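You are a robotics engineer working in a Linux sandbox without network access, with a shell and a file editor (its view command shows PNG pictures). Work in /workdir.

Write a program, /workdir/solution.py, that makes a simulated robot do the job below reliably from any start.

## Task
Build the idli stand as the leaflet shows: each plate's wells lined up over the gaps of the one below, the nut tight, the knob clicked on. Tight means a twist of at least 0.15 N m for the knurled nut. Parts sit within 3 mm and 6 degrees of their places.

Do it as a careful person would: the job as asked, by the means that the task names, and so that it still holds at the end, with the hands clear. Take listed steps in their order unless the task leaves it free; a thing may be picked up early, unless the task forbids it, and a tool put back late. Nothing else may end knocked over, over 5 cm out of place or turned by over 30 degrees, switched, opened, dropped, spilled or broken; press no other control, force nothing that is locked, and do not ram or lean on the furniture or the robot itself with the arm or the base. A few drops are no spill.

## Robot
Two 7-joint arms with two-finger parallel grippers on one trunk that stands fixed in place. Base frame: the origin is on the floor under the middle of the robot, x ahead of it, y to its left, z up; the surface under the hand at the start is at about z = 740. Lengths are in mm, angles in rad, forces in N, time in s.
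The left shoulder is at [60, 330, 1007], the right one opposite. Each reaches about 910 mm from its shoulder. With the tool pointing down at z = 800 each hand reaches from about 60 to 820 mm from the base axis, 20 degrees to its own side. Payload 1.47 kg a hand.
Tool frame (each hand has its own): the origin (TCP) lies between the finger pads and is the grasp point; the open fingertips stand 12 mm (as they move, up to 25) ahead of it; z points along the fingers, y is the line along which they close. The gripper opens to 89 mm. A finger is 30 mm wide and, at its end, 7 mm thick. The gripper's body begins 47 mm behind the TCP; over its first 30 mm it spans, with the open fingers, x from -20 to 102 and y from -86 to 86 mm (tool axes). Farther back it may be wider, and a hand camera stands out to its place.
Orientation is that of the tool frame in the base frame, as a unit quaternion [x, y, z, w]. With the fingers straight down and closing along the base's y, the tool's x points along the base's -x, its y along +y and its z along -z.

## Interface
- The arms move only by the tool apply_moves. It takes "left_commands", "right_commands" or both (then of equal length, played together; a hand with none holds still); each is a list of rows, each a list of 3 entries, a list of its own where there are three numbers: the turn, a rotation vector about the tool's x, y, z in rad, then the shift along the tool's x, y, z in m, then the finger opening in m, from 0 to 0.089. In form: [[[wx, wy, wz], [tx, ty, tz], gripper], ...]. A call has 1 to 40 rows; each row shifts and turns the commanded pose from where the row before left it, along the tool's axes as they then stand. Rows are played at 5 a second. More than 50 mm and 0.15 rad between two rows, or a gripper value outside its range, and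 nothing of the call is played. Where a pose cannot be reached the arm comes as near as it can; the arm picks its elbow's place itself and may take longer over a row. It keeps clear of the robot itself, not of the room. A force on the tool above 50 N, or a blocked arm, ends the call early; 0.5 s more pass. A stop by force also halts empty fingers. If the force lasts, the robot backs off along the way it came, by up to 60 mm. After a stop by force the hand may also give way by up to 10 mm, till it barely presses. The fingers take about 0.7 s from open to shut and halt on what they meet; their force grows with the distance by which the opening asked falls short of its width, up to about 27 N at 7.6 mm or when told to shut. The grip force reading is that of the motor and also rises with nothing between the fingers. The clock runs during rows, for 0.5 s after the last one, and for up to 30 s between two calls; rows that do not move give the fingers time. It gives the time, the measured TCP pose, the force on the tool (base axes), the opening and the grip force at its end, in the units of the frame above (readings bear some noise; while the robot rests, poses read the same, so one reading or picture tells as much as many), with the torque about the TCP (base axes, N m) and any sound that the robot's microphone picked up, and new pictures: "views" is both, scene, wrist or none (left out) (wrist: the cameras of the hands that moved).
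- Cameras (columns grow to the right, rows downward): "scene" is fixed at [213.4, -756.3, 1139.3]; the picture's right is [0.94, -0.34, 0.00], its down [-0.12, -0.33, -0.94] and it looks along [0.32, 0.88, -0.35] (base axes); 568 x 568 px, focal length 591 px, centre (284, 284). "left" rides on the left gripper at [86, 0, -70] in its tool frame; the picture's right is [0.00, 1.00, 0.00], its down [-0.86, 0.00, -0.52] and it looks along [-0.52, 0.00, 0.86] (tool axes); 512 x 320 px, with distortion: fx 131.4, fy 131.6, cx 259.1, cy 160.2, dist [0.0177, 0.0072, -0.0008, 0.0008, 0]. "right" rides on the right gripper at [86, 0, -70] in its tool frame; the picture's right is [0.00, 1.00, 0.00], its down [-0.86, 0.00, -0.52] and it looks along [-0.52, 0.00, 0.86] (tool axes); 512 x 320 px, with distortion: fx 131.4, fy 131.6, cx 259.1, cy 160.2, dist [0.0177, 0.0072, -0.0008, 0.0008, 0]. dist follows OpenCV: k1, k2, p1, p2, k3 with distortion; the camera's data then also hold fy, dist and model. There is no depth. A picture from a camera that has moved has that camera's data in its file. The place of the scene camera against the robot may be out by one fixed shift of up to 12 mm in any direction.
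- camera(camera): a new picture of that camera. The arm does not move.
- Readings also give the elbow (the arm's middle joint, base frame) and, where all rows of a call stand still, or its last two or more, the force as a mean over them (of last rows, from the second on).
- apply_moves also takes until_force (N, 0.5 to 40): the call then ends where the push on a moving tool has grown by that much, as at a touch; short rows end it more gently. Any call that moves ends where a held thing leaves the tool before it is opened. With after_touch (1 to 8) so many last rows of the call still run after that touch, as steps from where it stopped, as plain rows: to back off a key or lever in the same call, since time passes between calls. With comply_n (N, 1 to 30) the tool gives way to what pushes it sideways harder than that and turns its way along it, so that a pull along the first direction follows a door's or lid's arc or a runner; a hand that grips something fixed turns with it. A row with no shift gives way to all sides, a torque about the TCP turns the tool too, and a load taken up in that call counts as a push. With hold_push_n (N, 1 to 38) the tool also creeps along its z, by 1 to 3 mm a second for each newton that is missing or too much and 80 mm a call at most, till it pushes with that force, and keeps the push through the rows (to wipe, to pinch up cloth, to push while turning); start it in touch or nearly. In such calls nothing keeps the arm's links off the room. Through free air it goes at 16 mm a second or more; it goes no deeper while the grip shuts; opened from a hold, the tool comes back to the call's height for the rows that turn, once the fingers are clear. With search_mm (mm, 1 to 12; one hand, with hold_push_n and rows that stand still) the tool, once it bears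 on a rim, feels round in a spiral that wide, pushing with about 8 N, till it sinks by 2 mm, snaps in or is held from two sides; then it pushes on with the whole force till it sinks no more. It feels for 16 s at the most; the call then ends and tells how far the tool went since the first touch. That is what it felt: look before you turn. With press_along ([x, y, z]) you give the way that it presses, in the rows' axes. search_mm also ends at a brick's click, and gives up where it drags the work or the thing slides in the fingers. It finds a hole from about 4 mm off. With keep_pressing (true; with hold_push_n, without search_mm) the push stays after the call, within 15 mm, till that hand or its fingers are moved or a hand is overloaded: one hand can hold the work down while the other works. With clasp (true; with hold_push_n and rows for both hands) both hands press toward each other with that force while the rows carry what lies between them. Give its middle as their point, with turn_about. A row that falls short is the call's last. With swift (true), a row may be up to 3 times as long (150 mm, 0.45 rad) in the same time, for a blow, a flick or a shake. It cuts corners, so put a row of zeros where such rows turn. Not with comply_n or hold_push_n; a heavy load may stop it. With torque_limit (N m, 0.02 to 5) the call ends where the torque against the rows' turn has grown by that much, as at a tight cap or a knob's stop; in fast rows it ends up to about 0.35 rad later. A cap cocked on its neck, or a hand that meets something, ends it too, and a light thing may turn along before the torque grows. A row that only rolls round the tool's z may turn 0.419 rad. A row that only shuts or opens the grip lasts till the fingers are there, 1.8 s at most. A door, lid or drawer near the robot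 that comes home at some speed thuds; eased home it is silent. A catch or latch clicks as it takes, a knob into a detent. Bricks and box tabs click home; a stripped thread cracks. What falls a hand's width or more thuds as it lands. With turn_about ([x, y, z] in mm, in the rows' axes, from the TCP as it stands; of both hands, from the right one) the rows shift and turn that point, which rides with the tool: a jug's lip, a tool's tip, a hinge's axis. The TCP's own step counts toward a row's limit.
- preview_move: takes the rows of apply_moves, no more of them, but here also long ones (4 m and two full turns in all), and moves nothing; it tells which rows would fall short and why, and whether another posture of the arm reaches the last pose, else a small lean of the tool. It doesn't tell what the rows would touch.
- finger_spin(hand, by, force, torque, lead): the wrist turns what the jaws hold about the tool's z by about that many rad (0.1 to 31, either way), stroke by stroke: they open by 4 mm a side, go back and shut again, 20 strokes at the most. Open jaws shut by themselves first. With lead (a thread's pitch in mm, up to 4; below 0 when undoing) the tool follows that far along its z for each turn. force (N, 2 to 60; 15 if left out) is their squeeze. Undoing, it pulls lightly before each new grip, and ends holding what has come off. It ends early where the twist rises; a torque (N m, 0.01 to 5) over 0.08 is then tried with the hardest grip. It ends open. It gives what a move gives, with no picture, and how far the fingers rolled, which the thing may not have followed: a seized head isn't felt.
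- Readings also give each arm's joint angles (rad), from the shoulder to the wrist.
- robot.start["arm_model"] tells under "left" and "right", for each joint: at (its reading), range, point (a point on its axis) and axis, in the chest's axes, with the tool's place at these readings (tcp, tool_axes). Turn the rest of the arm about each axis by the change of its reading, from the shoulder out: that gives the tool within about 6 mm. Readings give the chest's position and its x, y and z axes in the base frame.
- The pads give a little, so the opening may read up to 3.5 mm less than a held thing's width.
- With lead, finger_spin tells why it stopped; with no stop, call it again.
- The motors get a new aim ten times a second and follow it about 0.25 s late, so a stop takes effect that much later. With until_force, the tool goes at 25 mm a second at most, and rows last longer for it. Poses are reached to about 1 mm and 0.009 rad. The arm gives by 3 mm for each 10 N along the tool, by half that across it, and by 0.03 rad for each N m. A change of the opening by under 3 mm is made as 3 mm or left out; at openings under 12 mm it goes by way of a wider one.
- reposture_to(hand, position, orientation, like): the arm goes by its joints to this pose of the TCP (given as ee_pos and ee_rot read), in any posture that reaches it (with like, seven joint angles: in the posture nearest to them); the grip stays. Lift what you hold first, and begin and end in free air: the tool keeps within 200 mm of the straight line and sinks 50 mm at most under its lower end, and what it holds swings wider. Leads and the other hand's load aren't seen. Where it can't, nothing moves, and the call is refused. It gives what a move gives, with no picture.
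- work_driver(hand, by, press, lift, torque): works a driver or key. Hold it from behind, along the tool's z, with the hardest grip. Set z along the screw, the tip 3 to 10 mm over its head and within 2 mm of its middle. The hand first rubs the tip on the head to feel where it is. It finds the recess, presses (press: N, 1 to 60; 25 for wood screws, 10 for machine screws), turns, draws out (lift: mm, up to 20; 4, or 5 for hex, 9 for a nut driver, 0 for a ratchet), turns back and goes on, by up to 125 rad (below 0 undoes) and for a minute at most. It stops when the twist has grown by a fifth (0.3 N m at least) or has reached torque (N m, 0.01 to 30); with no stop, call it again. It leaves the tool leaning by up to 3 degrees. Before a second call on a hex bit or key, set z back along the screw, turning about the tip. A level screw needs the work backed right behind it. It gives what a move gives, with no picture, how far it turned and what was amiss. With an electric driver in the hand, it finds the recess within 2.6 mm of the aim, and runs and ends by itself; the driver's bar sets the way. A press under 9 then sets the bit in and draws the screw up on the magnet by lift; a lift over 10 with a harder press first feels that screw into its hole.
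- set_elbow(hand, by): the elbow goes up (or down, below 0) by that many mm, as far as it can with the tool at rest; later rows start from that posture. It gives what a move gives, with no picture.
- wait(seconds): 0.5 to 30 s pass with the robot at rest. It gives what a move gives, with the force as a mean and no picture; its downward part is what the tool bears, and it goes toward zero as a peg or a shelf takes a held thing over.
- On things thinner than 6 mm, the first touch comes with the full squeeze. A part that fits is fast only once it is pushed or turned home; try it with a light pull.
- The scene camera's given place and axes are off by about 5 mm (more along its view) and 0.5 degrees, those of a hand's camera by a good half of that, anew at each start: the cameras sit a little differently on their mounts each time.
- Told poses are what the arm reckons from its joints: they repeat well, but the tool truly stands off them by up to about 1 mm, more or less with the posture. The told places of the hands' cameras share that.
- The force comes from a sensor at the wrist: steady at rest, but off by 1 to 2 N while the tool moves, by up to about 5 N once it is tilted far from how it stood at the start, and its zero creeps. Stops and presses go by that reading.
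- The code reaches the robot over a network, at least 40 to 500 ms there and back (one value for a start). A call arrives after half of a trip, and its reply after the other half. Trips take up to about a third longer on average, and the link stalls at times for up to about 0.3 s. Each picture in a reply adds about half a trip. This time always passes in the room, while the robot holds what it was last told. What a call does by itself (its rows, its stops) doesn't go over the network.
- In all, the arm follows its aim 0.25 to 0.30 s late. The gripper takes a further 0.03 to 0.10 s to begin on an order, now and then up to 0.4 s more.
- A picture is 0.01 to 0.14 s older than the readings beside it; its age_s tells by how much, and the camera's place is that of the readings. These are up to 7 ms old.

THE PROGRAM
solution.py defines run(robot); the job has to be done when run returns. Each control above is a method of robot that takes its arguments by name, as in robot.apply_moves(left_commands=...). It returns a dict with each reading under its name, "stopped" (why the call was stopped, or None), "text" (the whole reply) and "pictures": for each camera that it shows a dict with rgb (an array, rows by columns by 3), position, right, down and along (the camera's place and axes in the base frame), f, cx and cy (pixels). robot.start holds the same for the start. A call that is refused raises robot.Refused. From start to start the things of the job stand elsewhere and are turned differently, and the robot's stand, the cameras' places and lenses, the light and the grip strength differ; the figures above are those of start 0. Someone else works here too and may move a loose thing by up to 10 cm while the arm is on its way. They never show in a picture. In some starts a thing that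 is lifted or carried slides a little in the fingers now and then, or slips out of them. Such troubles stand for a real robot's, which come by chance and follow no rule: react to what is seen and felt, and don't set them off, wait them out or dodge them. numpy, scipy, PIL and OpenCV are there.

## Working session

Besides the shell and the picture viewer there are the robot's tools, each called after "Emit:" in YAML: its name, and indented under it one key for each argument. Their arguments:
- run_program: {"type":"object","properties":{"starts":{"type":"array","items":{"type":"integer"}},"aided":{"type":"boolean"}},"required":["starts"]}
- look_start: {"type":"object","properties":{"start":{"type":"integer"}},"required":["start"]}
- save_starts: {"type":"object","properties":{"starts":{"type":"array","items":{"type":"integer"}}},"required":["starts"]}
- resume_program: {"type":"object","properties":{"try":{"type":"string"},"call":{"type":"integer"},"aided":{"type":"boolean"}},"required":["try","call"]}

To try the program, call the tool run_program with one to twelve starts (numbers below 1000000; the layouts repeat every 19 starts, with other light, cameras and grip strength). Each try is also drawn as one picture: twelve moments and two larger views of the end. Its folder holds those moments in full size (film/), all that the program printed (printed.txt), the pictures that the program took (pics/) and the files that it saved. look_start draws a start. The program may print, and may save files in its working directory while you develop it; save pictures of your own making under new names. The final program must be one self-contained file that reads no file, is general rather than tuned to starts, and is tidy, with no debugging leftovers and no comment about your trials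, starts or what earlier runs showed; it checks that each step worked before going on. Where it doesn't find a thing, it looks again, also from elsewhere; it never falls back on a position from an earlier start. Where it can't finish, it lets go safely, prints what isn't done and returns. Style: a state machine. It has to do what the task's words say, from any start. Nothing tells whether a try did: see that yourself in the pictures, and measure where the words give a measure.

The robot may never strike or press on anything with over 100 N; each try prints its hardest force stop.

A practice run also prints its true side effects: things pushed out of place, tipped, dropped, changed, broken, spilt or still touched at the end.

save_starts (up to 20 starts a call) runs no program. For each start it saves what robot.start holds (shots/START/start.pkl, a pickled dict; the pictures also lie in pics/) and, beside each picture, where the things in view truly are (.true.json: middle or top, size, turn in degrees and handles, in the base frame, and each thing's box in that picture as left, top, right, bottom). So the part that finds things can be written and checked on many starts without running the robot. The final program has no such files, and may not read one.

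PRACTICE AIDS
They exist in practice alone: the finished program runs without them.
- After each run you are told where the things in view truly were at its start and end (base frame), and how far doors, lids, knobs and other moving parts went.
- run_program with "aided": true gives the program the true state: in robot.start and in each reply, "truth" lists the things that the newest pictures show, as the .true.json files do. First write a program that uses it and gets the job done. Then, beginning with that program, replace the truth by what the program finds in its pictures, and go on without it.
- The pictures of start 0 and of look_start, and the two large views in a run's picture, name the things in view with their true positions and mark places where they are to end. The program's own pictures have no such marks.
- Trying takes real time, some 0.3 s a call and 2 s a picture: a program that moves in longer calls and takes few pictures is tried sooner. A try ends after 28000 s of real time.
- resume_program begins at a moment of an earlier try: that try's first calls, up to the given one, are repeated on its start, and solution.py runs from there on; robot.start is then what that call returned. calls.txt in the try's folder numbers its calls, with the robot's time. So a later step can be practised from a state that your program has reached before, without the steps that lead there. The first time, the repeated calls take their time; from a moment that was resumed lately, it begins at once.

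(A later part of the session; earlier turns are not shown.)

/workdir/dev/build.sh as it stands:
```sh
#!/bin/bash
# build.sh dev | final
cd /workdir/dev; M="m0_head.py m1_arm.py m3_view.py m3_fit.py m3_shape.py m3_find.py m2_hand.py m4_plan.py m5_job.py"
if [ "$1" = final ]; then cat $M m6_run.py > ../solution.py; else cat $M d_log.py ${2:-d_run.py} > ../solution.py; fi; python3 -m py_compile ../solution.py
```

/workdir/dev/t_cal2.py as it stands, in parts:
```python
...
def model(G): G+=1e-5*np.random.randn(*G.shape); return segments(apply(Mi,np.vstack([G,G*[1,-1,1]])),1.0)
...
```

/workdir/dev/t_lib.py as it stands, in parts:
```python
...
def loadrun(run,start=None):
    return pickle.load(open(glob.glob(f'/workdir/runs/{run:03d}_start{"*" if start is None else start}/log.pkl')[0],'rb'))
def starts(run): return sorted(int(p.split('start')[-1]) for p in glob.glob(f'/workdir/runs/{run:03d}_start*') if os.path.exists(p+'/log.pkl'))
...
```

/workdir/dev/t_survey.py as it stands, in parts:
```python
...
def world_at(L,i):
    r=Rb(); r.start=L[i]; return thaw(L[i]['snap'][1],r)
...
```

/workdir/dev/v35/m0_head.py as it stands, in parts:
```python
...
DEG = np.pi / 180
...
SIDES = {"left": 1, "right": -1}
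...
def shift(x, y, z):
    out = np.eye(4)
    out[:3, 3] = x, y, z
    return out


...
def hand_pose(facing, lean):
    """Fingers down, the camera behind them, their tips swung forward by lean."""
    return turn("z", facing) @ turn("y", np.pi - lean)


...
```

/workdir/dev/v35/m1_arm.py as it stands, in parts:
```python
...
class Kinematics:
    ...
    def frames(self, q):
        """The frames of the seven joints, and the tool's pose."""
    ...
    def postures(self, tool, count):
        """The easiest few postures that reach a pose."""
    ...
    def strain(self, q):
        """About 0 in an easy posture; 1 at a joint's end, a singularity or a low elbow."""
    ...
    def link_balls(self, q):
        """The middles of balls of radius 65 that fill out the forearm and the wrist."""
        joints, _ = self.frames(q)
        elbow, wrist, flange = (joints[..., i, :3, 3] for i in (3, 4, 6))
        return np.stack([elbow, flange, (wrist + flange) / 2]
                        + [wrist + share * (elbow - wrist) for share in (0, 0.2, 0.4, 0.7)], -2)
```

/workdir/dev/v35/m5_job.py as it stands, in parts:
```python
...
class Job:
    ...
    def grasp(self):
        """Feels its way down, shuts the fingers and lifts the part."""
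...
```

```bash
cd /workdir/dev; export OMP_NUM_THREADS=1; cat > t_tmp.py <<'E'
from t_survey import *
L=loadrun(35,177)
for e in L:
    if 994<=e['call']<=1024: print(e['call'],e['name'],e['tag'],e['kw'].get('hand'),np.round(e['left_ee_pos']),np.round(e['right_ee_pos']),np.round(e['left_joint angles'],2) if e['kw'].get('hand')=='left' else '',e['stopped'])
i=[i for i,e in enumerate(L) if e['call']==997][0]
E
python3 t_tmp.py; sed -n 995,1026p ../runs/035_start177/calls.txt | cut -c1-250; grep -n "12 t2[0-5]" ../runs/035_start177/trace.txt | head -40 | cut -c1-150
```

```text
994 apply_moves survey None [ 380.  480. 1050.] [ 537.   23. 1008.]  None
995 reposture_to approach right [ 380.  480. 1050.] [ 399.  -32. 1030.]  None
996 apply_moves approach None [ 380.  480. 1050.] [398. -31. 873.]  None
997 apply_moves approach None [ 380.  480. 1050.] [476. -11. 873.]  None
998 apply_moves approach None [ 380.  480. 1050.] [482. -33. 905.]  None
999 apply_moves approach None [ 380.  480. 1050.] [ 482.  -34. 1010.]  None
1000 reposture_to approach right [ 380.  480. 1050.] [ 501. -208. 1086.]  None
1001 reposture_to approach right [ 380.  480. 1050.] [ 459. -352. 1099.]  None
1002 reposture_to approach right [ 380.  480. 1050.] [ 380. -480. 1050.]  None
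1003 reposture_to approach left [ 434.  402. 1054.] [ 380. -480. 1050.] [ 0.81 -0.52 -0.67  2.17 -0.56  1.43 -1.69] None
1004 reposture_to approach left [ 467.  298. 1058.] [ 380. -480. 1050.] [ 1.01 -0.38 -0.56  2.14 -0.68  1.4  -0.76] None
1005 reposture_to approach left [ 469.  175. 1058.] [ 380. -480. 1050.] [ 1.2  -0.23 -0.46  2.11 -0.79  1.37  0.17] None
1006 reposture_to approach left [ 428.   43. 1049.] [ 380. -480. 1050.] [ 1.43 -0.09 -0.37  2.09 -0.92  1.35  1.11] None
1008 reposture_to approach left [ 460.  151. 1093.] [ 380. -480. 1050.] [ 1.32 -0.33 -0.48  2.1  -0.84  1.38  0.42] None
1009 reposture_to approach left [ 464.  258. 1116.] [ 380. -480. 1050.] [ 1.19 -0.57 -0.58  2.13 -0.76  1.41 -0.27] None
1010 reposture_to approach left [ 457.  142. 1101.] [ 380. -480. 1050.] [ 1.4  -0.37 -0.53  2.1  -0.86  1.39  0.51] None
1011 reposture_to approach left [ 416.   26. 1073.] [ 380. -480. 1050.] [ 1.42 -0.15 -0.31  2.09 -0.93  1.34  1.27] None
1013 reposture_to approach left [ 471.  156. 1209.] [ 380. -480. 1050.] [ 1.24 -0.47 -0.4   1.96 -0.82  1.35  0.48] None
1014 reposture_to approach left [ 477.  341. 1295.] [ 380. -480. 1050.] [ 1.12 -0.79 -0.56  1.83 -0.71  1.37 -0.31] None
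1015 reposture_to approach left [ 481.  168. 1228.] [ 380. -480. 1050.] [ 1.25 -0.49 -0.45  1.91 -0.78  1.33  0.46] None
1016 reposture_to approach left [ 429.   20. 1137.] [ 380. -480. 1050.] [ 1.45 -0.22 -0.36  1.98 -0.92  1.33  1.26] None
1018 reposture_to approach left [ 417.   93. 1116.] [ 380. -480. 1050.] [ 1.35 -0.31 -0.5   1.94 -0.47  1.42  0.5 ] None
1019 reposture_to approach left [ 388.  120. 1140.] [ 380. -480. 1050.] [ 1.13 -0.39 -0.54  1.91  0.02  1.5  -0.3 ] None
1020 reposture_to approach left [ 390.   76. 1078.] [ 380. -480. 1050.] [ 1.24 -0.24 -0.4   1.96 -0.32  1.43  0.47] None
1021 reposture_to approach left [ 382.   12. 1047.] [ 380. -480. 1050.] [ 1.45 -0.09 -0.35  2.   -0.68  1.38  1.26] None
1023 reposture_to survey left [ 430.   58. 1078.] [ 380. -480. 1050.] [ 0.92 -0.05  0.01  1.88 -0.61  1.46  0.35] None
1024 reposture_to survey left [ 471.  110. 1099.] [ 380. -480. 1050.] [ 0.84 -0.   -0.08  1.74 -0.53  1.54 -0.57] None
995 2619.2 s reposture_to
996 2621.4 s reposture_to
997 2623.6 s reposture_to
998 2626.0 s reposture_to
999 2628.3 s reposture_to
1000 2630.3 s reposture_to
1001 2632.4 s reposture_to
1002 2634.4 s reposture_to
1003 2637.0 s reposture_to
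1004 2639.2 s reposture_to
1005 2641.2 s reposture_to
1006 2643.2 s reposture_to
1007 2645.8 s reposture_to
1008 2647.8 s reposture_to
1009 2650.0 s reposture_to
1010 2652.1 s reposture_to
1011 2654.7 s reposture_to
1012 2656.9 s reposture_to
1013 2659.2 s reposture_to
1014 2661.3 s reposture_to
1015 2662.9 s apply_moves
1016 2664.7 s reposture_to
1017 2666.4 s apply_moves
1018 2668.7 s reposture_to
1019 2670.3 s apply_moves
1020 2672.4 s reposture_to
1021 2674.1 s reposture_to
1022 2675.7 s apply_moves
1023 2677.7 s reposture_to
1024 2679.3 s apply_moves
1025 2681.3 s apply_moves
1026 2683.1 s apply_moves
318:[12 t2021 c744 cpu6] approach 
320:[12 t2032 c749 cpu0] grasp open 33.5
322:[12 t2039 c751 cpu0] recover 
326:[12 t2135 c800 cpu4] survey [542.3 145.1] k(681,11)
327:[12 t2135 c800 cpu1] choose knob right [681.5  10.7 755.5] cost 0.73 
329:[12 t2150 c804 cpu6] approach 
330:[12 t2150 c804 cpu7] choose knob right [687.1  11.5 756.5] cost 0.18 STAGE
333:[12 t2187 c814 cpu7] approach 
334:[12 t2206 c820 cpu0] grasp open 34.4
336:[12 t2221 c825 cpu0] set_down 
337:[12 t2221 c825 cpu2] choose knob right [437.8 -16.9 763.1] cost 0.61 
339:[12 t2242 c833 cpu6] approach 
340:[12 t2242 c833 cpu1] choose knob left [436.7 -13.2 765.3] cost 0.98 
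342:[12 t2294 c858 cpu0] recover 
346:[12 t2403 c912 cpu4] survey [542.5 145.2] k(434,-16) k(861,391)
347:[12 t2403 c912 cpu2] choose knob right [434.4 -16.3 764.5] cost 0.61 
349:[12 t2416 c915 cpu6] approach 
350:[12 t2416 c915 cpu1] choose knob left [436.5 -13.4 765.3] cost 1.68 
352:[12 t2469 c940 cpu0] recover 
356:[12 t2579 c994 cpu4] survey [542.5 145.2] k(436,-17)
357:[12 t2579 c994 cpu2] choose knob right [436.3 -17.1 764.5] cost 0.61 
359:[12 t2592 c997 cpu6] approach 
360:[12 t2592 c997 cpu9] choose knob left [436.8 -13.4 765.3] cost 1.72 STAGE
```

```bash
cd /workdir/dev; export OMP_NUM_THREADS=1; cat > t_tmp.py <<'E'
from t_survey import *
L=loadrun(35,177)
for c in (833,915,997,1072):
    i=[i for i,e in enumerate(L) if e['call']>c and e['tag']=='recover' or e['call']>c and 'snap' in e][0]
    job=world_at(L,i); p=job.pick; q=p.postures[0]; T=p.arm.model.frames(q)[1]
    print(c,L[i]['snap'][0],p.arm.side,np.round(q,3).tolist(),T[:3,3],'z',T[:3,2],'x',T[:3,0],'strain',p.arm.model.strain(q), 'grasp',p.grasp[:3,3]); print(p.arm.model.link_balls(q))
    print(L[i]['right_joint angles'],L[i]['right_elbow'], p.arm.model.limits.T)
E
python3 t_tmp.py; grep -l "no free way" ../runs/*/trace.txt; cat d_fall.py | head -30
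```

```text
833 recover left [1.769, 0.053, -0.402, 2.055, -1.041, 1.331, 2.053] [ 339.45  -80.09 1029.87] z [ 0.82  0.22 -0.53] x [0.51 0.13 0.85] strain 0.0002076992950192924 grasp [411.69 -19.78 774.85]
[[  67.58  263.45 1297.03]
 [ 216.21 -112.43 1108.65]
 [ 176.74  -87.99 1149.16]
 [ 137.27  -63.55 1189.67]
 [ 123.33    1.85 1211.14]
 [ 109.39   67.25 1232.61]
 [  88.49  165.35 1264.82]]
[-1.588, -0.735, 0.824, 2.185, 0.515, 1.515, 2.721] [101.8, -161.1, 1248.0] [[-3.05 -2.02 -3.05  0.5  -3.05 -1.66 -3.05]
 [ 3.05  2.06  3.05  3.06  3.05  3.11  3.05]]
915 recover left [1.752, 0.05, -0.386, 2.057, -1.041, 1.33, 2.052] [ 339.29  -80.   1029.87] z [ 0.82  0.21 -0.53] x [0.51 0.13 0.85] strain 0.00017068632837187182 grasp [411.5  -19.87 774.93]
[[  67.99  264.25 1297.2 ]
 [ 216.21 -112.03 1109.03]
 [ 176.87  -87.45 1149.58]
 [ 137.52  -62.88 1190.13]
 [ 123.62    2.55 1211.55]
 [ 109.71   67.97 1232.96]
 [  88.85  166.11 1265.08]]
[-1.588, -0.731, 0.826, 2.182, 0.511, 1.517, 2.723] [102.0, -162.0, 1249.2] [[-3.05 -2.02 -3.05  0.5  -3.05 -1.66 -3.05]
 [ 3.05  2.06  3.05  3.06  3.05  3.11  3.05]]
997 recover left [1.737, 0.051, -0.371, 2.056, -1.04, 1.33, 2.051] [ 339.74  -80.08 1029.87] z [ 0.82  0.21 -0.53] x [0.51 0.13 0.85] strain 0.0001625760807826282 grasp [411.85 -19.91 774.95]
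[[  68.24  264.03 1297.15]
 [ 216.75 -112.2  1109.13]
 [ 177.4   -87.65 1149.69]
 [ 138.05  -63.09 1190.25]
 [ 124.09    2.33 1211.63]
 [ 110.13   67.76 1233.01]
 [  89.18  165.89 1265.08]]
[-1.585, -0.733, 0.822, 2.185, 0.513, 1.513, 2.721] [101.1, -161.1, 1249.0] [[-3.05 -2.02 -3.05  0.5  -3.05 -1.66 -3.05]
 [ 3.05  2.06  3.05  3.06  3.05  3.11  3.05]]
1072 recover left [1.817, 0.045, -0.449, 2.065, -1.046, 1.324, 2.052] [ 339.01  -79.33 1029.87] z [ 0.82  0.21 -0.53] x [0.51 0.13 0.85] strain 0.00018427513378860283 grasp [411.76 -19.65 774.89]
[[  67.43  265.87 1297.58]
 [ 215.52 -110.59 1108.69]
 [ 176.23  -85.78 1149.15]
 [ 136.95  -60.97 1189.62]
 [ 123.04    4.4  1211.21]
 [ 109.14   69.76 1232.8 ]
 [  88.28  167.82 1265.19]]
[-1.587, -0.731, 0.822, 2.182, 0.511, 1.517, 2.723] [101.1, -162.2, 1248.9] [[-3.05 -2.02 -3.05  0.5  -3.05 -1.66 -3.05]
 [ 3.05  2.06  3.05  3.06  3.05  3.11  3.05]]
../runs/025_start120/trace.txt
../runs/031_start157/trace.txt
../runs/035_start177/trace.txt

HEIGHTS={(568,110):150,(482,54):175,(571,112):190,(524,162):202,(633,64):215}
def run(robot):
    job=Job(robot); job.state=job.survey(); w=job.world; c=w.stand[:2,3]
    h=HEIGHTS[min(HEIGHTS,key=lambda k:np.linalg.norm(np.subtract(k,c)))]; out=[]; done=set()
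    while len(w.stack)<2 and job.setbacks<4:
        try:
            if job.state is State.CARRY and job.kind not in done:
                done.add(job.kind); a=job.arm; z0=job.pick.grasp[2,3]; part=job.pick.part
                a.move(placed(a.aim,np.append(a.aim[:2,3],z0+h))); dz=a.pose[2,3]-z0; a.load=None; job.hold=None
                a.grip(job.kind.width+30); a.play([a.aim]*5); out.append('%s %.0f'%(job.kind.name[0],dz))
                part.measured=False; w.parts=[part]+[p for p in w.parts if p.kind is not part.kind]; job.state=State.CHOOSE
            job.state=getattr(job,job.state.name.lower())()
        except Trouble as e: out.append(str(e)); job.setbacks+=1; job.failed,job.state=job.state,State.RECOVER
    print(' '.join(out))
```

```bash
cd /workdir/dev; export OMP_NUM_THREADS=1; grep -B2 "no free way" ../runs/025_start120/trace.txt ../runs/031_start157/trace.txt | cut -c1-170; cat > t_tmp.py <<'E'
from t_survey import *
L=loadrun(35,177); job=world_at(L,0)
for arm in job.arms:
    out=SIDES[arm.side]
    for P,f in (((380,480,1050),30),((380,480,1050),10),((330,520,1050),30)):
      for q in arm.model.postures(shift(P[0], out * P[1], P[2]) @ hand_pose(out * f * DEG, 0), 6):
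        print(arm.side,P,f,q,'%.2f'%arm.model.strain(q),arm.model.link_balls(q)[0])
# closest approach of the links of the two arms over a batch
import itertools
for run in (31,35):
  for st in starts(run):
    L=loadrun(run,st); best=(1e9,)
    for e in L[::2]:
        if 'left_joint angles' not in e: continue
        B=[]
        for a in job.arms:
            b=a.model.link_balls(np.array(e[a.side+'_joint angles'])); B.append(np.vstack([b,np.linspace(a.model.shoulder,b[0],4)]))
        d=np.linalg.norm(B[0][:,None]-B[1][None],axis=-1).min()
        if d<best[0]: best=(d,e['call'],e['tag'],e['left_elbow'],e['right_elbow'])
    print(run,st,best)
E
python3 t_tmp.py
```

```text
../runs/025_start120/trace.txt-!! approach: the right arm fell short
../runs/025_start120/trace.txt-[8 t1022 c484 cpu0] recover 
../runs/025_start120/trace.txt:!! survey: the right arm finds no free way
../runs/025_start120/trace.txt-[8 t1023 c486 cpu0] recover 
../runs/025_start120/trace.txt:!! survey: the right arm finds no free way
../runs/025_start120/trace.txt-[8 t1025 c488 cpu0] recover 
../runs/025_start120/trace.txt:!! survey: the right arm finds no free way
../runs/025_start120/trace.txt-[8 t1027 c490 cpu0] recover 
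../runs/025_start120/trace.txt:!! survey: the right arm finds no free way
../runs/025_start120/trace.txt-[8 t1028 c492 cpu0] recover 
../runs/025_start120/trace.txt:!! survey: the right arm finds no free way
../runs/025_start120/trace.txt-[8 t1030 c494 cpu0] recover 
../runs/025_start120/trace.txt:!! survey: the right arm finds no free way
../runs/025_start120/trace.txt:!! finish: the right arm finds no free way
--
../runs/031_start157/trace.txt-[8 t677 c265 cpu0] release 
../runs/031_start157/trace.txt-[8 t677 c265 cpu1] choose plate left [ 342.3 -240.   761.6] cost 0.99 
../runs/031_start157/trace.txt:!! approach: the left arm finds no free way
left (380, 480, 1050) 30 [ 0.64 -0.68 -0.79  2.19 -0.47  1.48 -2.6 ] 0.19 [ -43.77  452.8  1257.52]
left (380, 480, 1050) 30 [-1.62 -0.76  0.84  2.18  0.54  1.53  2.7 ] 0.35 [ 107.83  156.49 1244.09]
left (380, 480, 1050) 30 [ 0.73  0.36 -1.5   1.72 -2.78 -1.41 -0.3 ] 0.50 [ 173.87  297.88 1280.14]
left (380, 480, 1050) 30 [ 1.53 -0.39 -1.61  1.72  2.75 -1.42  0.5 ] 0.51 [ 107.36  444.13 1277.81]
left (380, 480, 1050) 30 [ 1.05 -1.04 -0.91  2.15 -0.76  1.74 -2.3 ] 0.53 [ -20.55  555.63 1183.66]
left (380, 480, 1050) 30 [ 0.01 -0.46 -0.36  2.21 -0.16  1.37 -2.9 ] 0.59 [ -26.58  349.28 1291.14]
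left (380, 480, 1050) 10 [-1.18 -0.53  0.58  2.21  0.29  1.4   2.6 ] 0.08 [  44.21  216.69 1281.8 ]
left (380, 480, 1050) 10 [-0.67 -0.44  0.19  2.22  0.08  1.36  2.8 ] 0.29 [   5.48  274.62 1294.34]
left (380, 480, 1050) 10 [-1.69 -0.81  0.87  2.17  0.59  1.57  2.3 ] 0.30 [ 123.04  146.74 1232.94]
left (380, 480, 1050) 10 [-1.6   0.34  1.48  1.71  2.8  -1.4   0.1 ] 0.49 [ 108.82  433.69 1281.72]
left (380, 480, 1050) 10 [ 0.74  0.4  -1.56  1.72 -2.73 -1.43 -0.7 ] 0.52 [ 181.12  290.19 1275.98]
left (380, 480, 1050) 10 [ 1.52 -0.43 -1.56  1.73  2.71 -1.44  0.2 ] 0.54 [ 106.4   454.29 1273.47]
left (330, 520, 1050) 30 [-1.59 -0.73  0.7   2.25  0.44  1.5   2.6 ] 0.19 [  96.29  166.1  1252.81]
left (330, 520, 1050) 30 [ 0.49 -0.8  -0.76  2.24 -0.52  1.54 -2.7 ] 0.35 [ -85.63  447.51 1238.49]
left (330, 520, 1050) 30 [-2.02 -1.05  0.85  2.21  0.72  1.73  2.3 ] 0.51 [ 197.62  134.25 1184.05]
left (330, 520, 1050) 30 [ 1.17 -0.43 -1.38  1.82  2.71 -1.42  0.4 ] 0.52 [  62.9   454.43 1277.4 ]
left (330, 520, 1050) 30 [ 0.78  0.36 -1.73  1.81 -2.78 -1.4  -0.5 ] 0.52 [ 164.23  300.3  1284.24]
left (330, 520, 1050) 30 [-0.99 -0.54  0.29  2.28  0.15  1.39  2.9 ] 0.58 [  14.19  232.74 1284.57]
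right (380, 480, 1050) 30 [ 0.64 -0.68 -0.79  2.19 -0.47  1.48 -2.6 ] 0.19 [ -43.77 -452.8  1257.52]
right (380, 480, 1050) 30 [-1.62 -0.76  0.84  2.18  0.54  1.53  2.7 ] 0.35 [ 107.83 -156.49 1244.09]
right (380, 480, 1050) 30 [ 0.73  0.36 -1.5   1.72 -2.78 -1.41 -0.3 ] 0.50 [ 173.87 -297.88 1280.14]
right (380, 480, 1050) 30 [ 1.53 -0.39 -1.61  1.72  2.75 -1.42  0.5 ] 0.51 [ 107.36 -444.13 1277.81]
right (380, 480, 1050) 30 [ 1.05 -1.04 -0.91  2.15 -0.76  1.74 -2.3 ] 0.53 [ -20.55 -555.63 1183.66]
right (380, 480, 1050) 30 [ 0.01 -0.46 -0.36  2.21 -0.16  1.37 -2.9 ] 0.59 [ -26.58 -349.28 1291.14]
right (380, 480, 1050) 10 [-1.18 -0.53  0.58  2.21  0.29  1.4   2.6 ] 0.08 [  44.21 -216.69 1281.8 ]
right (380, 480, 1050) 10 [-0.67 -0.44  0.19  2.22  0.08  1.36  2.8 ] 0.29 [   5.48 -274.62 1294.34]
right (380, 480, 1050) 10 [-1.69 -0.81  0.87  2.17  0.59  1.57  2.3 ] 0.30 [ 123.04 -146.74 1232.94]
right (380, 480, 1050) 10 [-1.6   0.34  1.48  1.71  2.8  -1.4   0.1 ] 0.49 [ 108.82 -433.69 1281.72]
right (380, 480, 1050) 10 [ 0.74  0.4  -1.56  1.72 -2.73 -1.43 -0.7 ] 0.52 [ 181.12 -290.19 1275.98]
right (380, 480, 1050) 10 [ 1.52 -0.43 -1.56  1.73  2.71 -1.44  0.2 ] 0.54 [ 106.4  -454.29 1273.47]
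right (330, 520, 1050) 30 [-1.59 -0.73  0.7   2.25  0.44  1.5   2.6 ] 0.19 [  96.29 -166.1  1252.81]
right (330, 520, 1050) 30 [ 0.49 -0.8  -0.76  2.24 -0.52  1.54 -2.7 ] 0.35 [ -85.63 -447.51 1238.49]
right (330, 520, 1050) 30 [-2.02 -1.05  0.85  2.21  0.72  1.73  2.3 ] 0.51 [ 197.62 -134.25 1184.05]
right (330, 520, 1050) 30 [ 1.17 -0.43 -1.38  1.82  2.71 -1.42  0.4 ] 0.52 [  62.9  -454.43 1277.4 ]
right (330, 520, 1050) 30 [ 0.78  0.36 -1.73  1.81 -2.78 -1.4  -0.5 ] 0.52 [ 164.23 -300.3  1284.24]
right (330, 520, 1050) 30 [-0.99 -0.54  0.29  2.28  0.15  1.39  2.9 ] 0.58 [  14.19 -232.74 1284.57]
31 153 (np.float64(229.9274940672969), 488, 'approach', [-44.0, 450.1, 1258.9], [142.0, -100.1, 1177.1])
31 154 (np.float64(275.408972688086), 272, 'approach', [121.1, 267.0, 1292.1], [101.2, -162.0, 1248.9])
31 155 (np.float64(311.4910848261843), 664, 'approach', [183.0, 161.8, 1219.9], [-44.1, -447.9, 1258.8])
31 156 (np.float64(264.76018481146747), 92, 'carry', [-43.9, 451.0, 1258.1], [181.0, -153.0, 1214.0])
31 157 (np.float64(184.26956590236125), 18, 'approach', [-42.8, 449.1, 1259.0], [156.0, -131.9, 1207.1])
31 161 (np.float64(209.10957310418425), 528, 'approach', [99.0, 130.9, 1225.2], [-43.8, -451.1, 1257.8])
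31 162 (np.float64(320.2919905865955), 416, 'survey', [100.9, 160.1, 1248.1], [101.1, -160.0, 1247.9])
31 163 (np.float64(321.3959223946416), 386, 'survey', [101.3, 161.1, 1248.0], [102.1, -160.9, 1247.8])
31 166 (np.float64(384.2513038195875), 464, 'survey', [307.1, 236.0, 1144.9], [-45.1, -450.0, 1259.0])
31 167 (np.float64(247.9308926258905), 412, 'carry', [74.0, 299.9, 1303.2], [101.0, -162.2, 1248.8])
31 168 (np.float64(220.52223321363306), 108, 'grasp', [-44.1, 449.9, 1259.0], [137.0, -112.0, 1194.0])
31 170 (np.float64(240.6691730165239), 838, 'approach', [130.0, 106.1, 1190.0], [-44.2, -450.0, 1259.0])
35 171 (np.float64(239.13305616400032), 286, 'approach', [118.0, 145.9, 1234.0], [99.9, -162.0, 1249.9])
35 172 (np.float64(244.861938494301), 282, 'approach', [156.0, 116.1, 1189.9], [-43.1, -450.0, 1259.9])
35 173 (np.float64(309.19094738116075), 278, 'grasp', [187.0, 158.0, 1214.0], [101.0, -163.0, 1250.1])
35 174 (np.float64(273.6125004404379), 284, 'approach', [145.1, 225.2, 1272.0], [100.9, -161.0, 1249.0])
35 175 (np.float64(241.2670340684159), 108, 'carry', [-43.1, 449.1, 1259.1], [191.9, -130.2, 1183.3])
35 176 (np.float64(194.29453473114324), 406, 'approach', [129.2, 198.1, 1265.1], [100.0, -160.9, 1249.0])
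35 177 (np.float64(173.89820861427052), 1443, 'approach', [90.0, 269.9, 1297.0], [101.0, -161.2, 1247.7])
35 178 (np.float64(302.43204369673083), 422, 'approach', [144.8, 252.8, 1282.1], [101.1, -161.9, 1250.2])
35 179 (np.float64(359.9793058685876), 598, 'survey', [-44.1, 450.0, 1258.9], [180.0, -182.0, 1236.0])
35 180 (np.float64(187.13448031920873), 302, 'release', [101.1, 161.9, 1249.0], [155.9, -139.0, 1215.2])
35 181 (np.float64(342.08360030659304), 464, 'survey', [100.9, 161.8, 1248.9], [185.0, -227.1, 1257.0])
35 184 (np.float64(281.15832933375606), 684, 'approach', [-44.2, 450.1, 1259.1], [134.0, -76.2, 1143.9])
```

```bash
cd /workdir/runs; ls 035_start174; grep -v "^     " 035_start174/trace.txt | grep -v "thread\|approach $\|release" | cut -c1-170 | sed -n '1,200p' | tail -75; cat ../dev/t_fall.py
```

```text
calls.txt
film
film.png
log.pkl
pics
printed.txt
solution.py
trace.txt
[4 t795 c342 cpu13] survey [631.4  67.7] h(696,-208) p(542,-296) p(543,411) p(567,-53) s(682,-315) s(690,185) s(878,-220) k(745,-334) n(743,-83)
[4 t795 c342 cpu1] choose plate right [567.3 -52.8 760.9] cost 0.94 
[4 t834 c354 cpu0] grasp open 19.2
[4 t843 c357 cpu1] carry 
[4 t870 c366 cpu0] seat [632.2  67.3 812.7] 
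[5 t874 c368 cpu2] choose spacer left [689.9 184.9 755.5] cost 0.58 
[5 t900 c378 cpu2] choose spacer left [689.6 182.  756.7] cost 0.69 
[5 t928 c389 cpu0] grasp open 19.6
[5 t936 c392 cpu0] carry 
[5 t972 c405 cpu0] seat [633.1  64.  824.7] 
[6 t976 c407 cpu1] choose plate left [543.1 411.  760.8] cost 0.90 
[6 t1002 c418 cpu0] grasp open 19.6
[6 t1012 c421 cpu1] carry 
[6 t1049 c435 cpu1] seat [632.1  63.6 838.2] 
[7 t1054 c437 cpu2] choose spacer right [ 682.4 -314.7  755.5] cost 0.69 
[7 t1094 c454 cpu0] grasp open 20.1
[7 t1104 c457 cpu0] carry 
[7 t1127 c465 cpu0] seat [631.8  67.1 847.6] 
[8 t1131 c467 cpu1] choose plate right [ 542.  -296.3  760.3] cost 1.00 
[8 t1162 c481 cpu0] grasp open 20.7
!! carry: the plate has left the fingers
[8 t1168 c483 cpu0] recover 
[8 t1262 c533 cpu11] survey [631.9  67. ] h(696,-209) p(575,-89) s(862,-210) k(745,-334) n(743,-85)
[8 t1262 c533 cpu1] choose plate right [575.2 -88.6 758. ] cost 0.89 
[8 t1298 c545 cpu0] grasp open 20.7
[8 t1307 c548 cpu1] carry 
[8 t1358 c568 cpu1] seat [631.6  67.2 860. ] 
!! choose: no spacer is in sight and in reach
[9 t1362 c570 cpu0] recover 
[9 t1444 c615 cpu4] survey [631.9  67.2] h(696,-209) s(872,-218) k(745,-334) n(743,-85)
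[9 t1444 c615 cpu1] choose spacer right [ 872.3 -217.9  746.5] cost 2.49 STAGE
[9 t1477 c627 cpu0] grasp open 18.9
[9 t1494 c632 cpu0] set_down 
[9 t1494 c632 cpu2] choose spacer left [573.3 -83.4 754. ] cost 0.60 
[9 t1525 c645 cpu0] grasp open 18.4
[9 t1533 c648 cpu0] carry 
[9 t1554 c656 cpu0] seat [633.5  66.9 874.2] 
[10 t1557 c658 cpu1] choose hood right [ 696.1 -209.3  761.4] cost 0.89 
[10 t1591 c674 cpu0] grasp open 20.7
[10 t1600 c677 cpu1] carry 
[10 t1621 c685 cpu0] seat [631.3  67.2 884.6] 
[11 t1626 c687 cpu1] choose nut right [742.6 -85.  755. ] cost 0.60 
[11 t1659 c698 cpu0] grasp open 26.0
!! INJECT nut 50 of 142
!! carry: the nut has left the fingers
[11 t1670 c703 cpu0] recover 
[11 t1763 c754 cpu4] survey [631.6  67.7] k(745,-332) n(547,-118)
[11 t1763 c754 cpu2] choose nut right [ 547.5 -117.5  755. ] cost 0.64 
[11 t1780 c760 cpu2] choose nut right [ 549.1 -115.7  761.3] cost 1.15 
[11 t1823 c774 cpu0] grasp open 26.0
[11 t1834 c777 cpu0] carry 
[11 t1850 c784 cpu0] seat [632.3  67.1 903.7] 
[12 t1854 c786 cpu0] choose 
[12 t2038 c802 cpu0] screw [631.5  65.6 927.1] the twist at the wrist rose to the torque asked for
[12 t2074 c824 cpu0] tighten [631.1  65.5 925.3] None
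[12 t2074 c824 cpu1] choose knob right [ 745.1 -331.8  764.5] cost 0.65 
[12 t2117 c841 cpu0] grasp open 33.7
!! INJECT knob 149 of 145
!! carry: the knob has left the fingers
[12 t2131 c846 cpu0] recover 
!! regrip: the knob is not on the rod
[12 t2139 c850 cpu0] recover 
[12 t2230 c899 cpu4] survey [631.4  67.7] k(500,17)
[12 t2230 c899 cpu2] choose knob right [500.4  17.5 755.5] cost 0.61 
[12 t2247 c905 cpu6] choose knob right [501.6  17.6 753.5] cost 0.86 STAGE
[12 t2298 c916 cpu0] grasp open 33.7
[12 t2312 c921 cpu0] set_down 
[12 t2312 c921 cpu1] choose knob right [ 530.4 -112.1  764.8] cost 0.93 
[12 t2358 c936 cpu0] grasp open 33.2
[12 t2369 c939 cpu0] carry 
[12 t2384 c945 cpu0] seat [631.8  68.  912.4] 
[12 t2390 c947 cpu0] click [631.7  67.3 911.3] 
[13 t2394 c949 cpu0] choose 
!! The idli stand is built.
[13 t2398 c951 cpu0] finish 
from t_survey import *
for run in map(int,sys.argv[1:]):
 for st in starts(run):
  L=loadrun(run,st); stand=None
  for i,e in enumerate(L):
    for n,g,o in e.get('fits',[]):
        if n=='stand' and o[1]>0.45: stand=o[0][:3,3]
    s=e.get('stopped') or ''
    c='left' if ('left_commands' in e['kw'] or e['kw'].get('hand')=='left') else 'right'
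    if 'hold' in e and e['tag'] in('carry','grasp','thread','set_down') and L[i-1].get(c+'_gripper_force',0)>10 and 10<L[i-1][c+'_opening']<36 and not 10<e[c+'_opening']<36 and e['kw'].get(c+'_commands',0)>2:
        T=placed(twist(np.r_[0,0,0,Rotation.from_quat(e[c+'_ee_rot']).as_rotvec()]),e[c+'_ee_pos']); h=(T@e['hold'])[:3,3]
        if h[2]>900: print(run,st,e['call'],e['tag'],e['extra']['step'],e['extra']['kind'],'inj' if e[c+'_opening']>30 else 'nat','z %.0f r %.0f'%(h[2],np.linalg.norm((h-stand)[:2])),s[11:18],'of',e['kw'][c+'_commands'],e.get('heard'))
```

```bash
cd /workdir/dev; export OMP_NUM_THREADS=1; timeout 550 python3 t_fall.py 25 26 27 31 35 2>&1 | cut -c1-140; for r in 025 026 027 031 035; do echo -n "$r built: "; grep -l "is built" ../runs/${r}_*/trace.txt | sed 's/.*start//; s/\/.*//' | tr '\n' ' '; echo; done
```

```text
27 141 38 thread 0 plate nat z 920 r 1 row 17  of 19 thud
27 151 350 carry 7 spacer nat z 955 r 138 row 24  of 24 thud
31 153 630 carry 11 nut inj z 956 r 1  of 8 None
31 154 312 carry 9 spacer nat z 954 r 138 row 23  of 24 thud
31 154 561 carry 11 nut inj z 956 r 1  of 6 None
31 155 437 carry 11 nut inj z 956 r 1  of 8 thud
31 156 689 carry 12 knob inj z 957 r 24  of 5 thud
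31 157 461 carry 11 nut inj z 955 r 48  of 4 thud
31 157 594 carry 12 knob inj z 937 r 1  of 11 None
31 161 431 carry 11 nut inj z 956 r 1  of 6 None
31 162 406 carry 11 nut inj z 956 r 1  of 6 None
31 163 527 carry 12 knob inj z 956 r 1  of 7 None
31 166 341 carry 11 nut inj z 956 r 47  of 4 thud
31 167 438 carry 11 nut inj z 955 r 24  of 5 thud
31 168 511 carry 11 nut inj z 956 r 142  of 25 thud
31 168 713 carry 12 knob inj z 956 r 1  of 6 thud
31 170 750 carry 12 knob inj z 957 r 0  of 8 None
35 171 456 carry 11 nut inj z 956 r 141  of 12 thud
35 171 596 carry 12 knob inj z 956 r 1  of 8 None
35 172 379 carry 11 nut inj z 956 r 1  of 6 thud
35 173 417 carry 11 nut inj z 956 r 23  of 5 thud
35 173 623 carry 12 knob inj z 956 r 25  of 5 thud
35 174 30 carry 0 plate nat z 957 r 158 row 14  of 14 thud
35 174 293 carry 4 plate nat z 955 r 159 row 13  of 14 None
35 174 482 carry 8 plate nat z 954 r 158 row 19  of 20 None
35 174 701 carry 11 nut inj z 956 r 25  of 5 None
35 174 844 carry 12 knob inj z 953 r 1  of 11 None
35 176 453 carry 11 nut inj z 947 r 1  of 11 None
35 177 274 carry 6 plate nat z 957 r 2 row 9 ( of 9 None
35 177 468 carry 8 plate nat z 955 r 11 row 7 ( of 9 None
35 177 624 carry 11 nut inj z 957 r 1  of 7 None
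35 177 750 carry 12 knob nat z 936 r 145 row 21  of 23 thud
35 178 459 carry 11 nut inj z 912 r 142  of 8 thud
35 178 611 carry 12 knob inj z 957 r 48  of 4 thud
35 179 450 carry 11 nut inj z 913 r 141  of 8 thud
35 179 590 carry 12 knob inj z 956 r 1  of 8 thud
35 181 29 carry 0 plate nat z 947 r 157 row 12  of 14 thud
35 184 280 thread 6 plate nat z 931 r 1 row 4 ( of 4 None
35 184 313 carry 7 spacer nat z 919 r 139 row 11  of 14 thud
35 184 569 carry 11 nut inj z 956 r 142  of 16 thud
35 184 762 carry 12 knob inj z 957 r 0  of 9 thud
025 built: 
026 built: 
027 built: 133 139 140 145 146 147 150 
031 built: 156 163 168 170 
035 built: 171 172 174 175 176 180 grep: ../runs/026_*/trace.txt: No such file or directory
```

```bash
cd /workdir/runs; for d in 027_start133 027_start139 027_start140 027_start145 027_start146 027_start147 027_start150 031_start156 031_start163 031_start168 031_start170 035_start171 035_start172 035_start174 035_start175 035_start176 035_start180; do echo "== $d"; python3 - $d <<'E'
import sys,re
L=[l.rstrip() for l in open(sys.argv[1]+'/trace.txt')]
for i,l in enumerate(L):
    if 'has left' in l:
        out=[l[3:40]]; part=''
        for m in L[i+1:]:
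            if m.startswith('     part'): part=m[10:42]
            if 'choose' in m and 'STAGE' in m: out.append('STAGE')
            if '] grasp' in m or '] pinch' in m: out.append('take '+part)
            if '] regrip' in m: out.append('regrip')
            if 'has left' in m or '] release' in m: break
        print('  ',' | '.join(out)[:200])
E
done
```

```text
== 027_start133
== 027_start139
== 027_start140
== 027_start145
== 027_start146
== 027_start147
== 027_start150
== 031_start156
   carry: the plate has left the fingers | take [501.9 361.9 757.1] tilt 0 [85. 
   carry: the spacer has left the finger | take [627.8 424.3 747.8] tilt 0 [84. 
   carry: the nut has left the fingers | take [ 740.7 -154.   740.8] tilt 0 [6
   carry: the nut has left the fingers | take [ 696.6 -123.4  749.5] tilt 0 [6
   carry: the knob has left the fingers | STAGE | STAGE | take [698.5 146.2 745.4] tilt 65 [81. | take [499.9 -58.4 755.3] tilt 65 [79.
== 031_start163
   carry: the nut has left the fingers | STAGE | STAGE | take [720.6  -2.8 746.8] tilt 37 [63.
   carry: the knob has left the fingers | take [ 738.6 -432.   745.8] tilt 64 [
== 031_start168
   grasp: the plate has left the fingers | take [348.9 212.2 755. ] tilt 8 [74. 
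   carry: the nut has left the fingers
   grasp: the nut has left the fingers | take [567.9 -16.5 749.1] tilt 0 [76. 
   carry: the knob has left the fingers | STAGE | take [649.3 -69.6 726.6] tilt 0 [81.  | take [394.  -65.5 734.8] tilt 3 [73.  | take [373.1 -58.6 734.2] tilt 0 [72.  | take [395.8 -68.8 734.2] tilt 0 [
== 031_start170
   carry: the nut has left the fingers | take [ 567.  -127.8  747.7] tilt 0 [7 | take [ 391.5 -168.   748. ] tilt 0 [6
   carry: the knob has left the fingers | STAGE | take [615.6 283.1 758.3] tilt 99 [62. | take [ 382.  -155.5  767.2] tilt 95 [
== 035_start171
   seat: the plate has left the fingers | regrip
   grasp: the nut has left the fingers | take [644.7 -28.8 747.8] tilt 0 [70. 
   carry: the nut has left the fingers | take [622.9 -20.2 747.8] tilt 0 [72. 
   carry: the knob has left the fingers | STAGE | take [486.4 270.9 779.3] tilt 180 [70 | take [446.4 -66.6 767.4] tilt 97 [79.
== 035_start172
   carry: the nut has left the fingers | take [561.6 -42.8 745.8] tilt 32 [60. | STAGE | take [484.5  53.8 896.7] tilt 0 [68.  | take [ 374.8 -127.5  761.5] tilt 90 [
   carry: the knob has left the fingers | take [ 580.8 -208.9  767.1] tilt 96 [
== 035_start174
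   carry: the plate has left the fingers
   grasp: the plate has left the fingers | take [541.9 239.6 756.2] tilt 1 [60. 
   carry: the plate has left the fingers | take [568.1 -53.6 761. ] tilt 6 [67. 
   carry: the plate has left the fingers | take [576.2 -88.6 756.2] tilt 1 [66. 
   carry: the nut has left the fingers | take [ 545.  -108.7  761.5] tilt 90 [
   carry: the knob has left the fingers | STAGE | take [501.9  17.6 769.1] tilt 180 [67 | take [ 542.7 -124.2  767.1] tilt 96 [
== 035_start175
   carry: the nut has left the fingers | take [ 653.2 -145.6  748.4] tilt 0 [6
   carry: the knob has left the fingers | take [645.3 -79.7 747.7] tilt 0 [71. 
== 035_start176
   grasp: the plate has left the fingers | take [ 341.8 -241.1  757.3] tilt 0 [7
   carry: the nut has left the fingers | regrip
   carry: the knob has left the fingers | take [ 538.8 -132.8  756.2] tilt 67 [
== 035_start180
   carry: the nut has left the fingers | take [549.1 -53.5 747.9] tilt 0 [75. 
   carry: the knob has left the fingers | STAGE | take [504.1 -95.1 778.9] tilt 180 [72 | take [ 392.9 -113.7  767. ] tilt 96 [
```

```bash
cd /workdir/runs; grep -l "slide" */trace.txt; for f in $(grep -l "slide" */trace.txt | tail -3); do echo == $f; grep -B6 -A22 "slide" $f | cut -c1-150 | head -50; done; cat ../dev/resume.py
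```

```text
029_start151/trace.txt
030_start151/trace.txt
031_start157/trace.txt
== 029_start151/trace.txt
!! choose: no spacer is in sight and in reach
[9 t1087 c525 cpu0] recover 
     stand [487.8   4.8] yaw 28.6 72
     feel False [492.3   1.7 894.3] dF [-0.1  0.2 -0.1]
     feel False [461.1  -7.8 895.8] dF [ 4.1  1.5 -0.1]
[9 t1117 c536 cpu1] slide 
     stand [457.4  -5.5] yaw 37.6 72
     stand [457.4  -5.5] yaw 37.6 72
[9 t1195 c588 cpu4] survey [457.4  -5.5] h(547,-253) s(561,34) n(595,-130) k(597,-379)
[9 t1195 c588 cpu1] choose spacer left [561.4  34.4 746.5] cost 0.85 
     part [555.2  31.8 748.7] tilt 88 [75. 72.]
[9 t1220 c599 cpu1] approach 
!! choose: no spacer is in sight and in reach
[9 t1220 c599 cpu0] recover 
     stand [456.8  -5.5] yaw 37.8 69
     stand [456.7  -5.5] yaw 37.8 69
[9 t1306 c654 cpu4] survey [456.7  -5.5] h(548,-254) s(561,34) n(595,-130) k(596,-379)
[9 t1306 c654 cpu1] choose spacer left [561.4  34.4 746.5] cost 0.84 
     part [554.   31.1 748.1] tilt 92 [73. 75.]
[9 t1330 c665 cpu1] approach 
!! choose: no spacer is in sight and in reach
[9 t1330 c665 cpu0] recover 
     stand [457.5  -5.4] yaw 37.6 70
     stand [457.5  -5.4] yaw 37.6 70
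     stand [ 839.1 -482.4] yaw 63.2 19
[9 t1404 c711 cpu4] survey [457.5  -5.4] h(547,-253) s(561,35) n(595,-130) k(599,-388)
[9 t1404 c711 cpu1] choose spacer left [561.4  34.7 746.5] cost 0.85 
     part [555.1  31.9 748.7] tilt 88 [76. 67.]
== 030_start151/trace.txt
!! choose: no spacer is in sight and in reach
[9 t1087 c525 cpu0] recover 
     stand [487.4   4.9] yaw 28.7 71
     feel False [490.7   0.5 894.6] dF [0.3 0.1 0. ]
     feel False [455.9  -5.8 863. ] dF [ 2.6  0.1 -0.9]
[8 t1115 c535 cpu1] slide 
     feel True [455.8  -6.5 862.1] dF [-1.2 -0.2  2. ]
     held [ 0.  -0.  -0.5] 9.1 deg [58.]
     feel True [455.9  -6.3 861.7] dF [0.2 0.  1.2]
     held [0. 0. 0.] 0.2 deg [59.]
[8 t1125 c541 cpu1] seat [455.8  -6.3 861.7] 
     stand [455.8  -5.4] yaw 28.2 70
[9 t1128 c543 cpu0] release 
[9 t1128 c543 cpu1] choose spacer left [560.1  29.6 746.5] cost 0.87 
     part [567.9  30.1 748.9] tilt 90 [76. 74.]
[9 t1152 c555 cpu1] approach 
[9 t1152 c555 cpu4] choose spacer left [561.5  30.9 749. ] cost 0.78 STAGE
     part [568.1  31.1 746.4] tilt 91 [77. 73.]
     part [568.2  31.4 747.2] tilt 91 [76. 73. 85.]
[9 t1174 c564 cpu0] approach 
[9 t1183 c570 cpu0] grasp open 13.2
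     feel True [ 393.9 -170.1  745.9] dF [0.  0.1 0.8]
[9 t1197 c574 cpu0] set_down 
     stand [455.2  -6.4] yaw 28.4 69
     stand [455.5  -6.8] yaw 28.6 65
     stand [ 839.4 -480.8] yaw 78.9 19
[9 t1265 c620 cpu4] survey [455.2  -6.4] h(547,-253) s(395,-170) n(595,-130) k(599,-388)
[9 t1265 c620 cpu2] choose spacer right [ 395.  -169.9  755.5] cost 0.58 
== 031_start157/trace.txt
[11 t1182 c507 cpu2] survey [432.7 100.9] k(545,-280) n(493,45)
!! choose: no nut is in sight and in reach
[11 t1182 c507 cpu0] recover 
     stand [433.8  99. ] yaw 0.0 74
     feel False [432.1 101.1 918.6] dF [ 0.  -0.2 -0.1]
     feel False [413.4 121.  885.4] dF [ 4.3 -1.8  0.3]
[10 t1213 c517 cpu0] slide 
     feel True [414.3 120.7 885.3] dF [ 0.2 -0.2  1.6]
     held [ 0.   0.  -0.1] 0.0 deg [68.]
[10 t1217 c519 cpu0] seat [414.3 120.7 885.2] 
     stand [413. 121.] yaw -60.0 75
[11 t1221 c521 cpu0] release 
[11 t1221 c521 cpu1] choose nut right [493.2  45.3 746. ] cost 0.60 
     part [493.9  48.3 739.7] tilt 0 [71. 66.]
     part [493.9  48.2 739.7] tilt 0 [71. 67. 68.]
[11 t1240 c529 cpu3] approach 
     held [ 0.  -0.   0.1] 0.0 deg [69.]
[11 t1252 c534 cpu0] grasp open 27.9
     held [-0.   0.  -0.4] 0.0 deg [56.]
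     held [0.  0.  0.7] 0.0 deg [56.]
     stand [412.7 123.1] yaw -60.0 71
[11 t1260 c537 cpu0] carry 
     feel False [411.6 123.6 917.2] dF [ 0.2 -0.1 -0.1]
[11 t1271 c542 cpu0] thread [411.6 123.6 917.2] 
     feel False [411.4 123.4 909.5] dF [0.  0.2 0.1]
     feel True [411.8 123.2 904.3] dF [-0.3 -1.1  0. ]
[11 t1275 c544 cpu0] seat [411.8 123.2 904.3] 
     stand [413.  122.5] yaw -60.0 78
[12 t1279 c546 cpu0] release 
# resume.py run start call [start call ...] : builds solution.py to go on from the last state change at or before that call
import sys,glob,pickle,base64,os
run,*a=map(int,sys.argv[1:]); R=[]
for st,c in zip(a[::2],a[1::2]):
    L=pickle.load(open(glob.glob(f'/workdir/runs/{run:03d}_start{st}/log.pkl')[0],'rb'))
    e=[e for e in L if e['call']<=c and 'snap' in e][-1]
    R.append((e['snap'][0],base64.b64encode(e['snap'][1]).decode(),e['call'],list(e['left_ee_pos'])+list(e['right_ee_pos'])+[e['clock']]))
    print(st,'resume at call',e['call'],e['snap'][0],'t',e['clock'])
os.system('./build.sh dev'); open('../solution.py','a').write('\nRESUMES=%r\n'%(R,))
```

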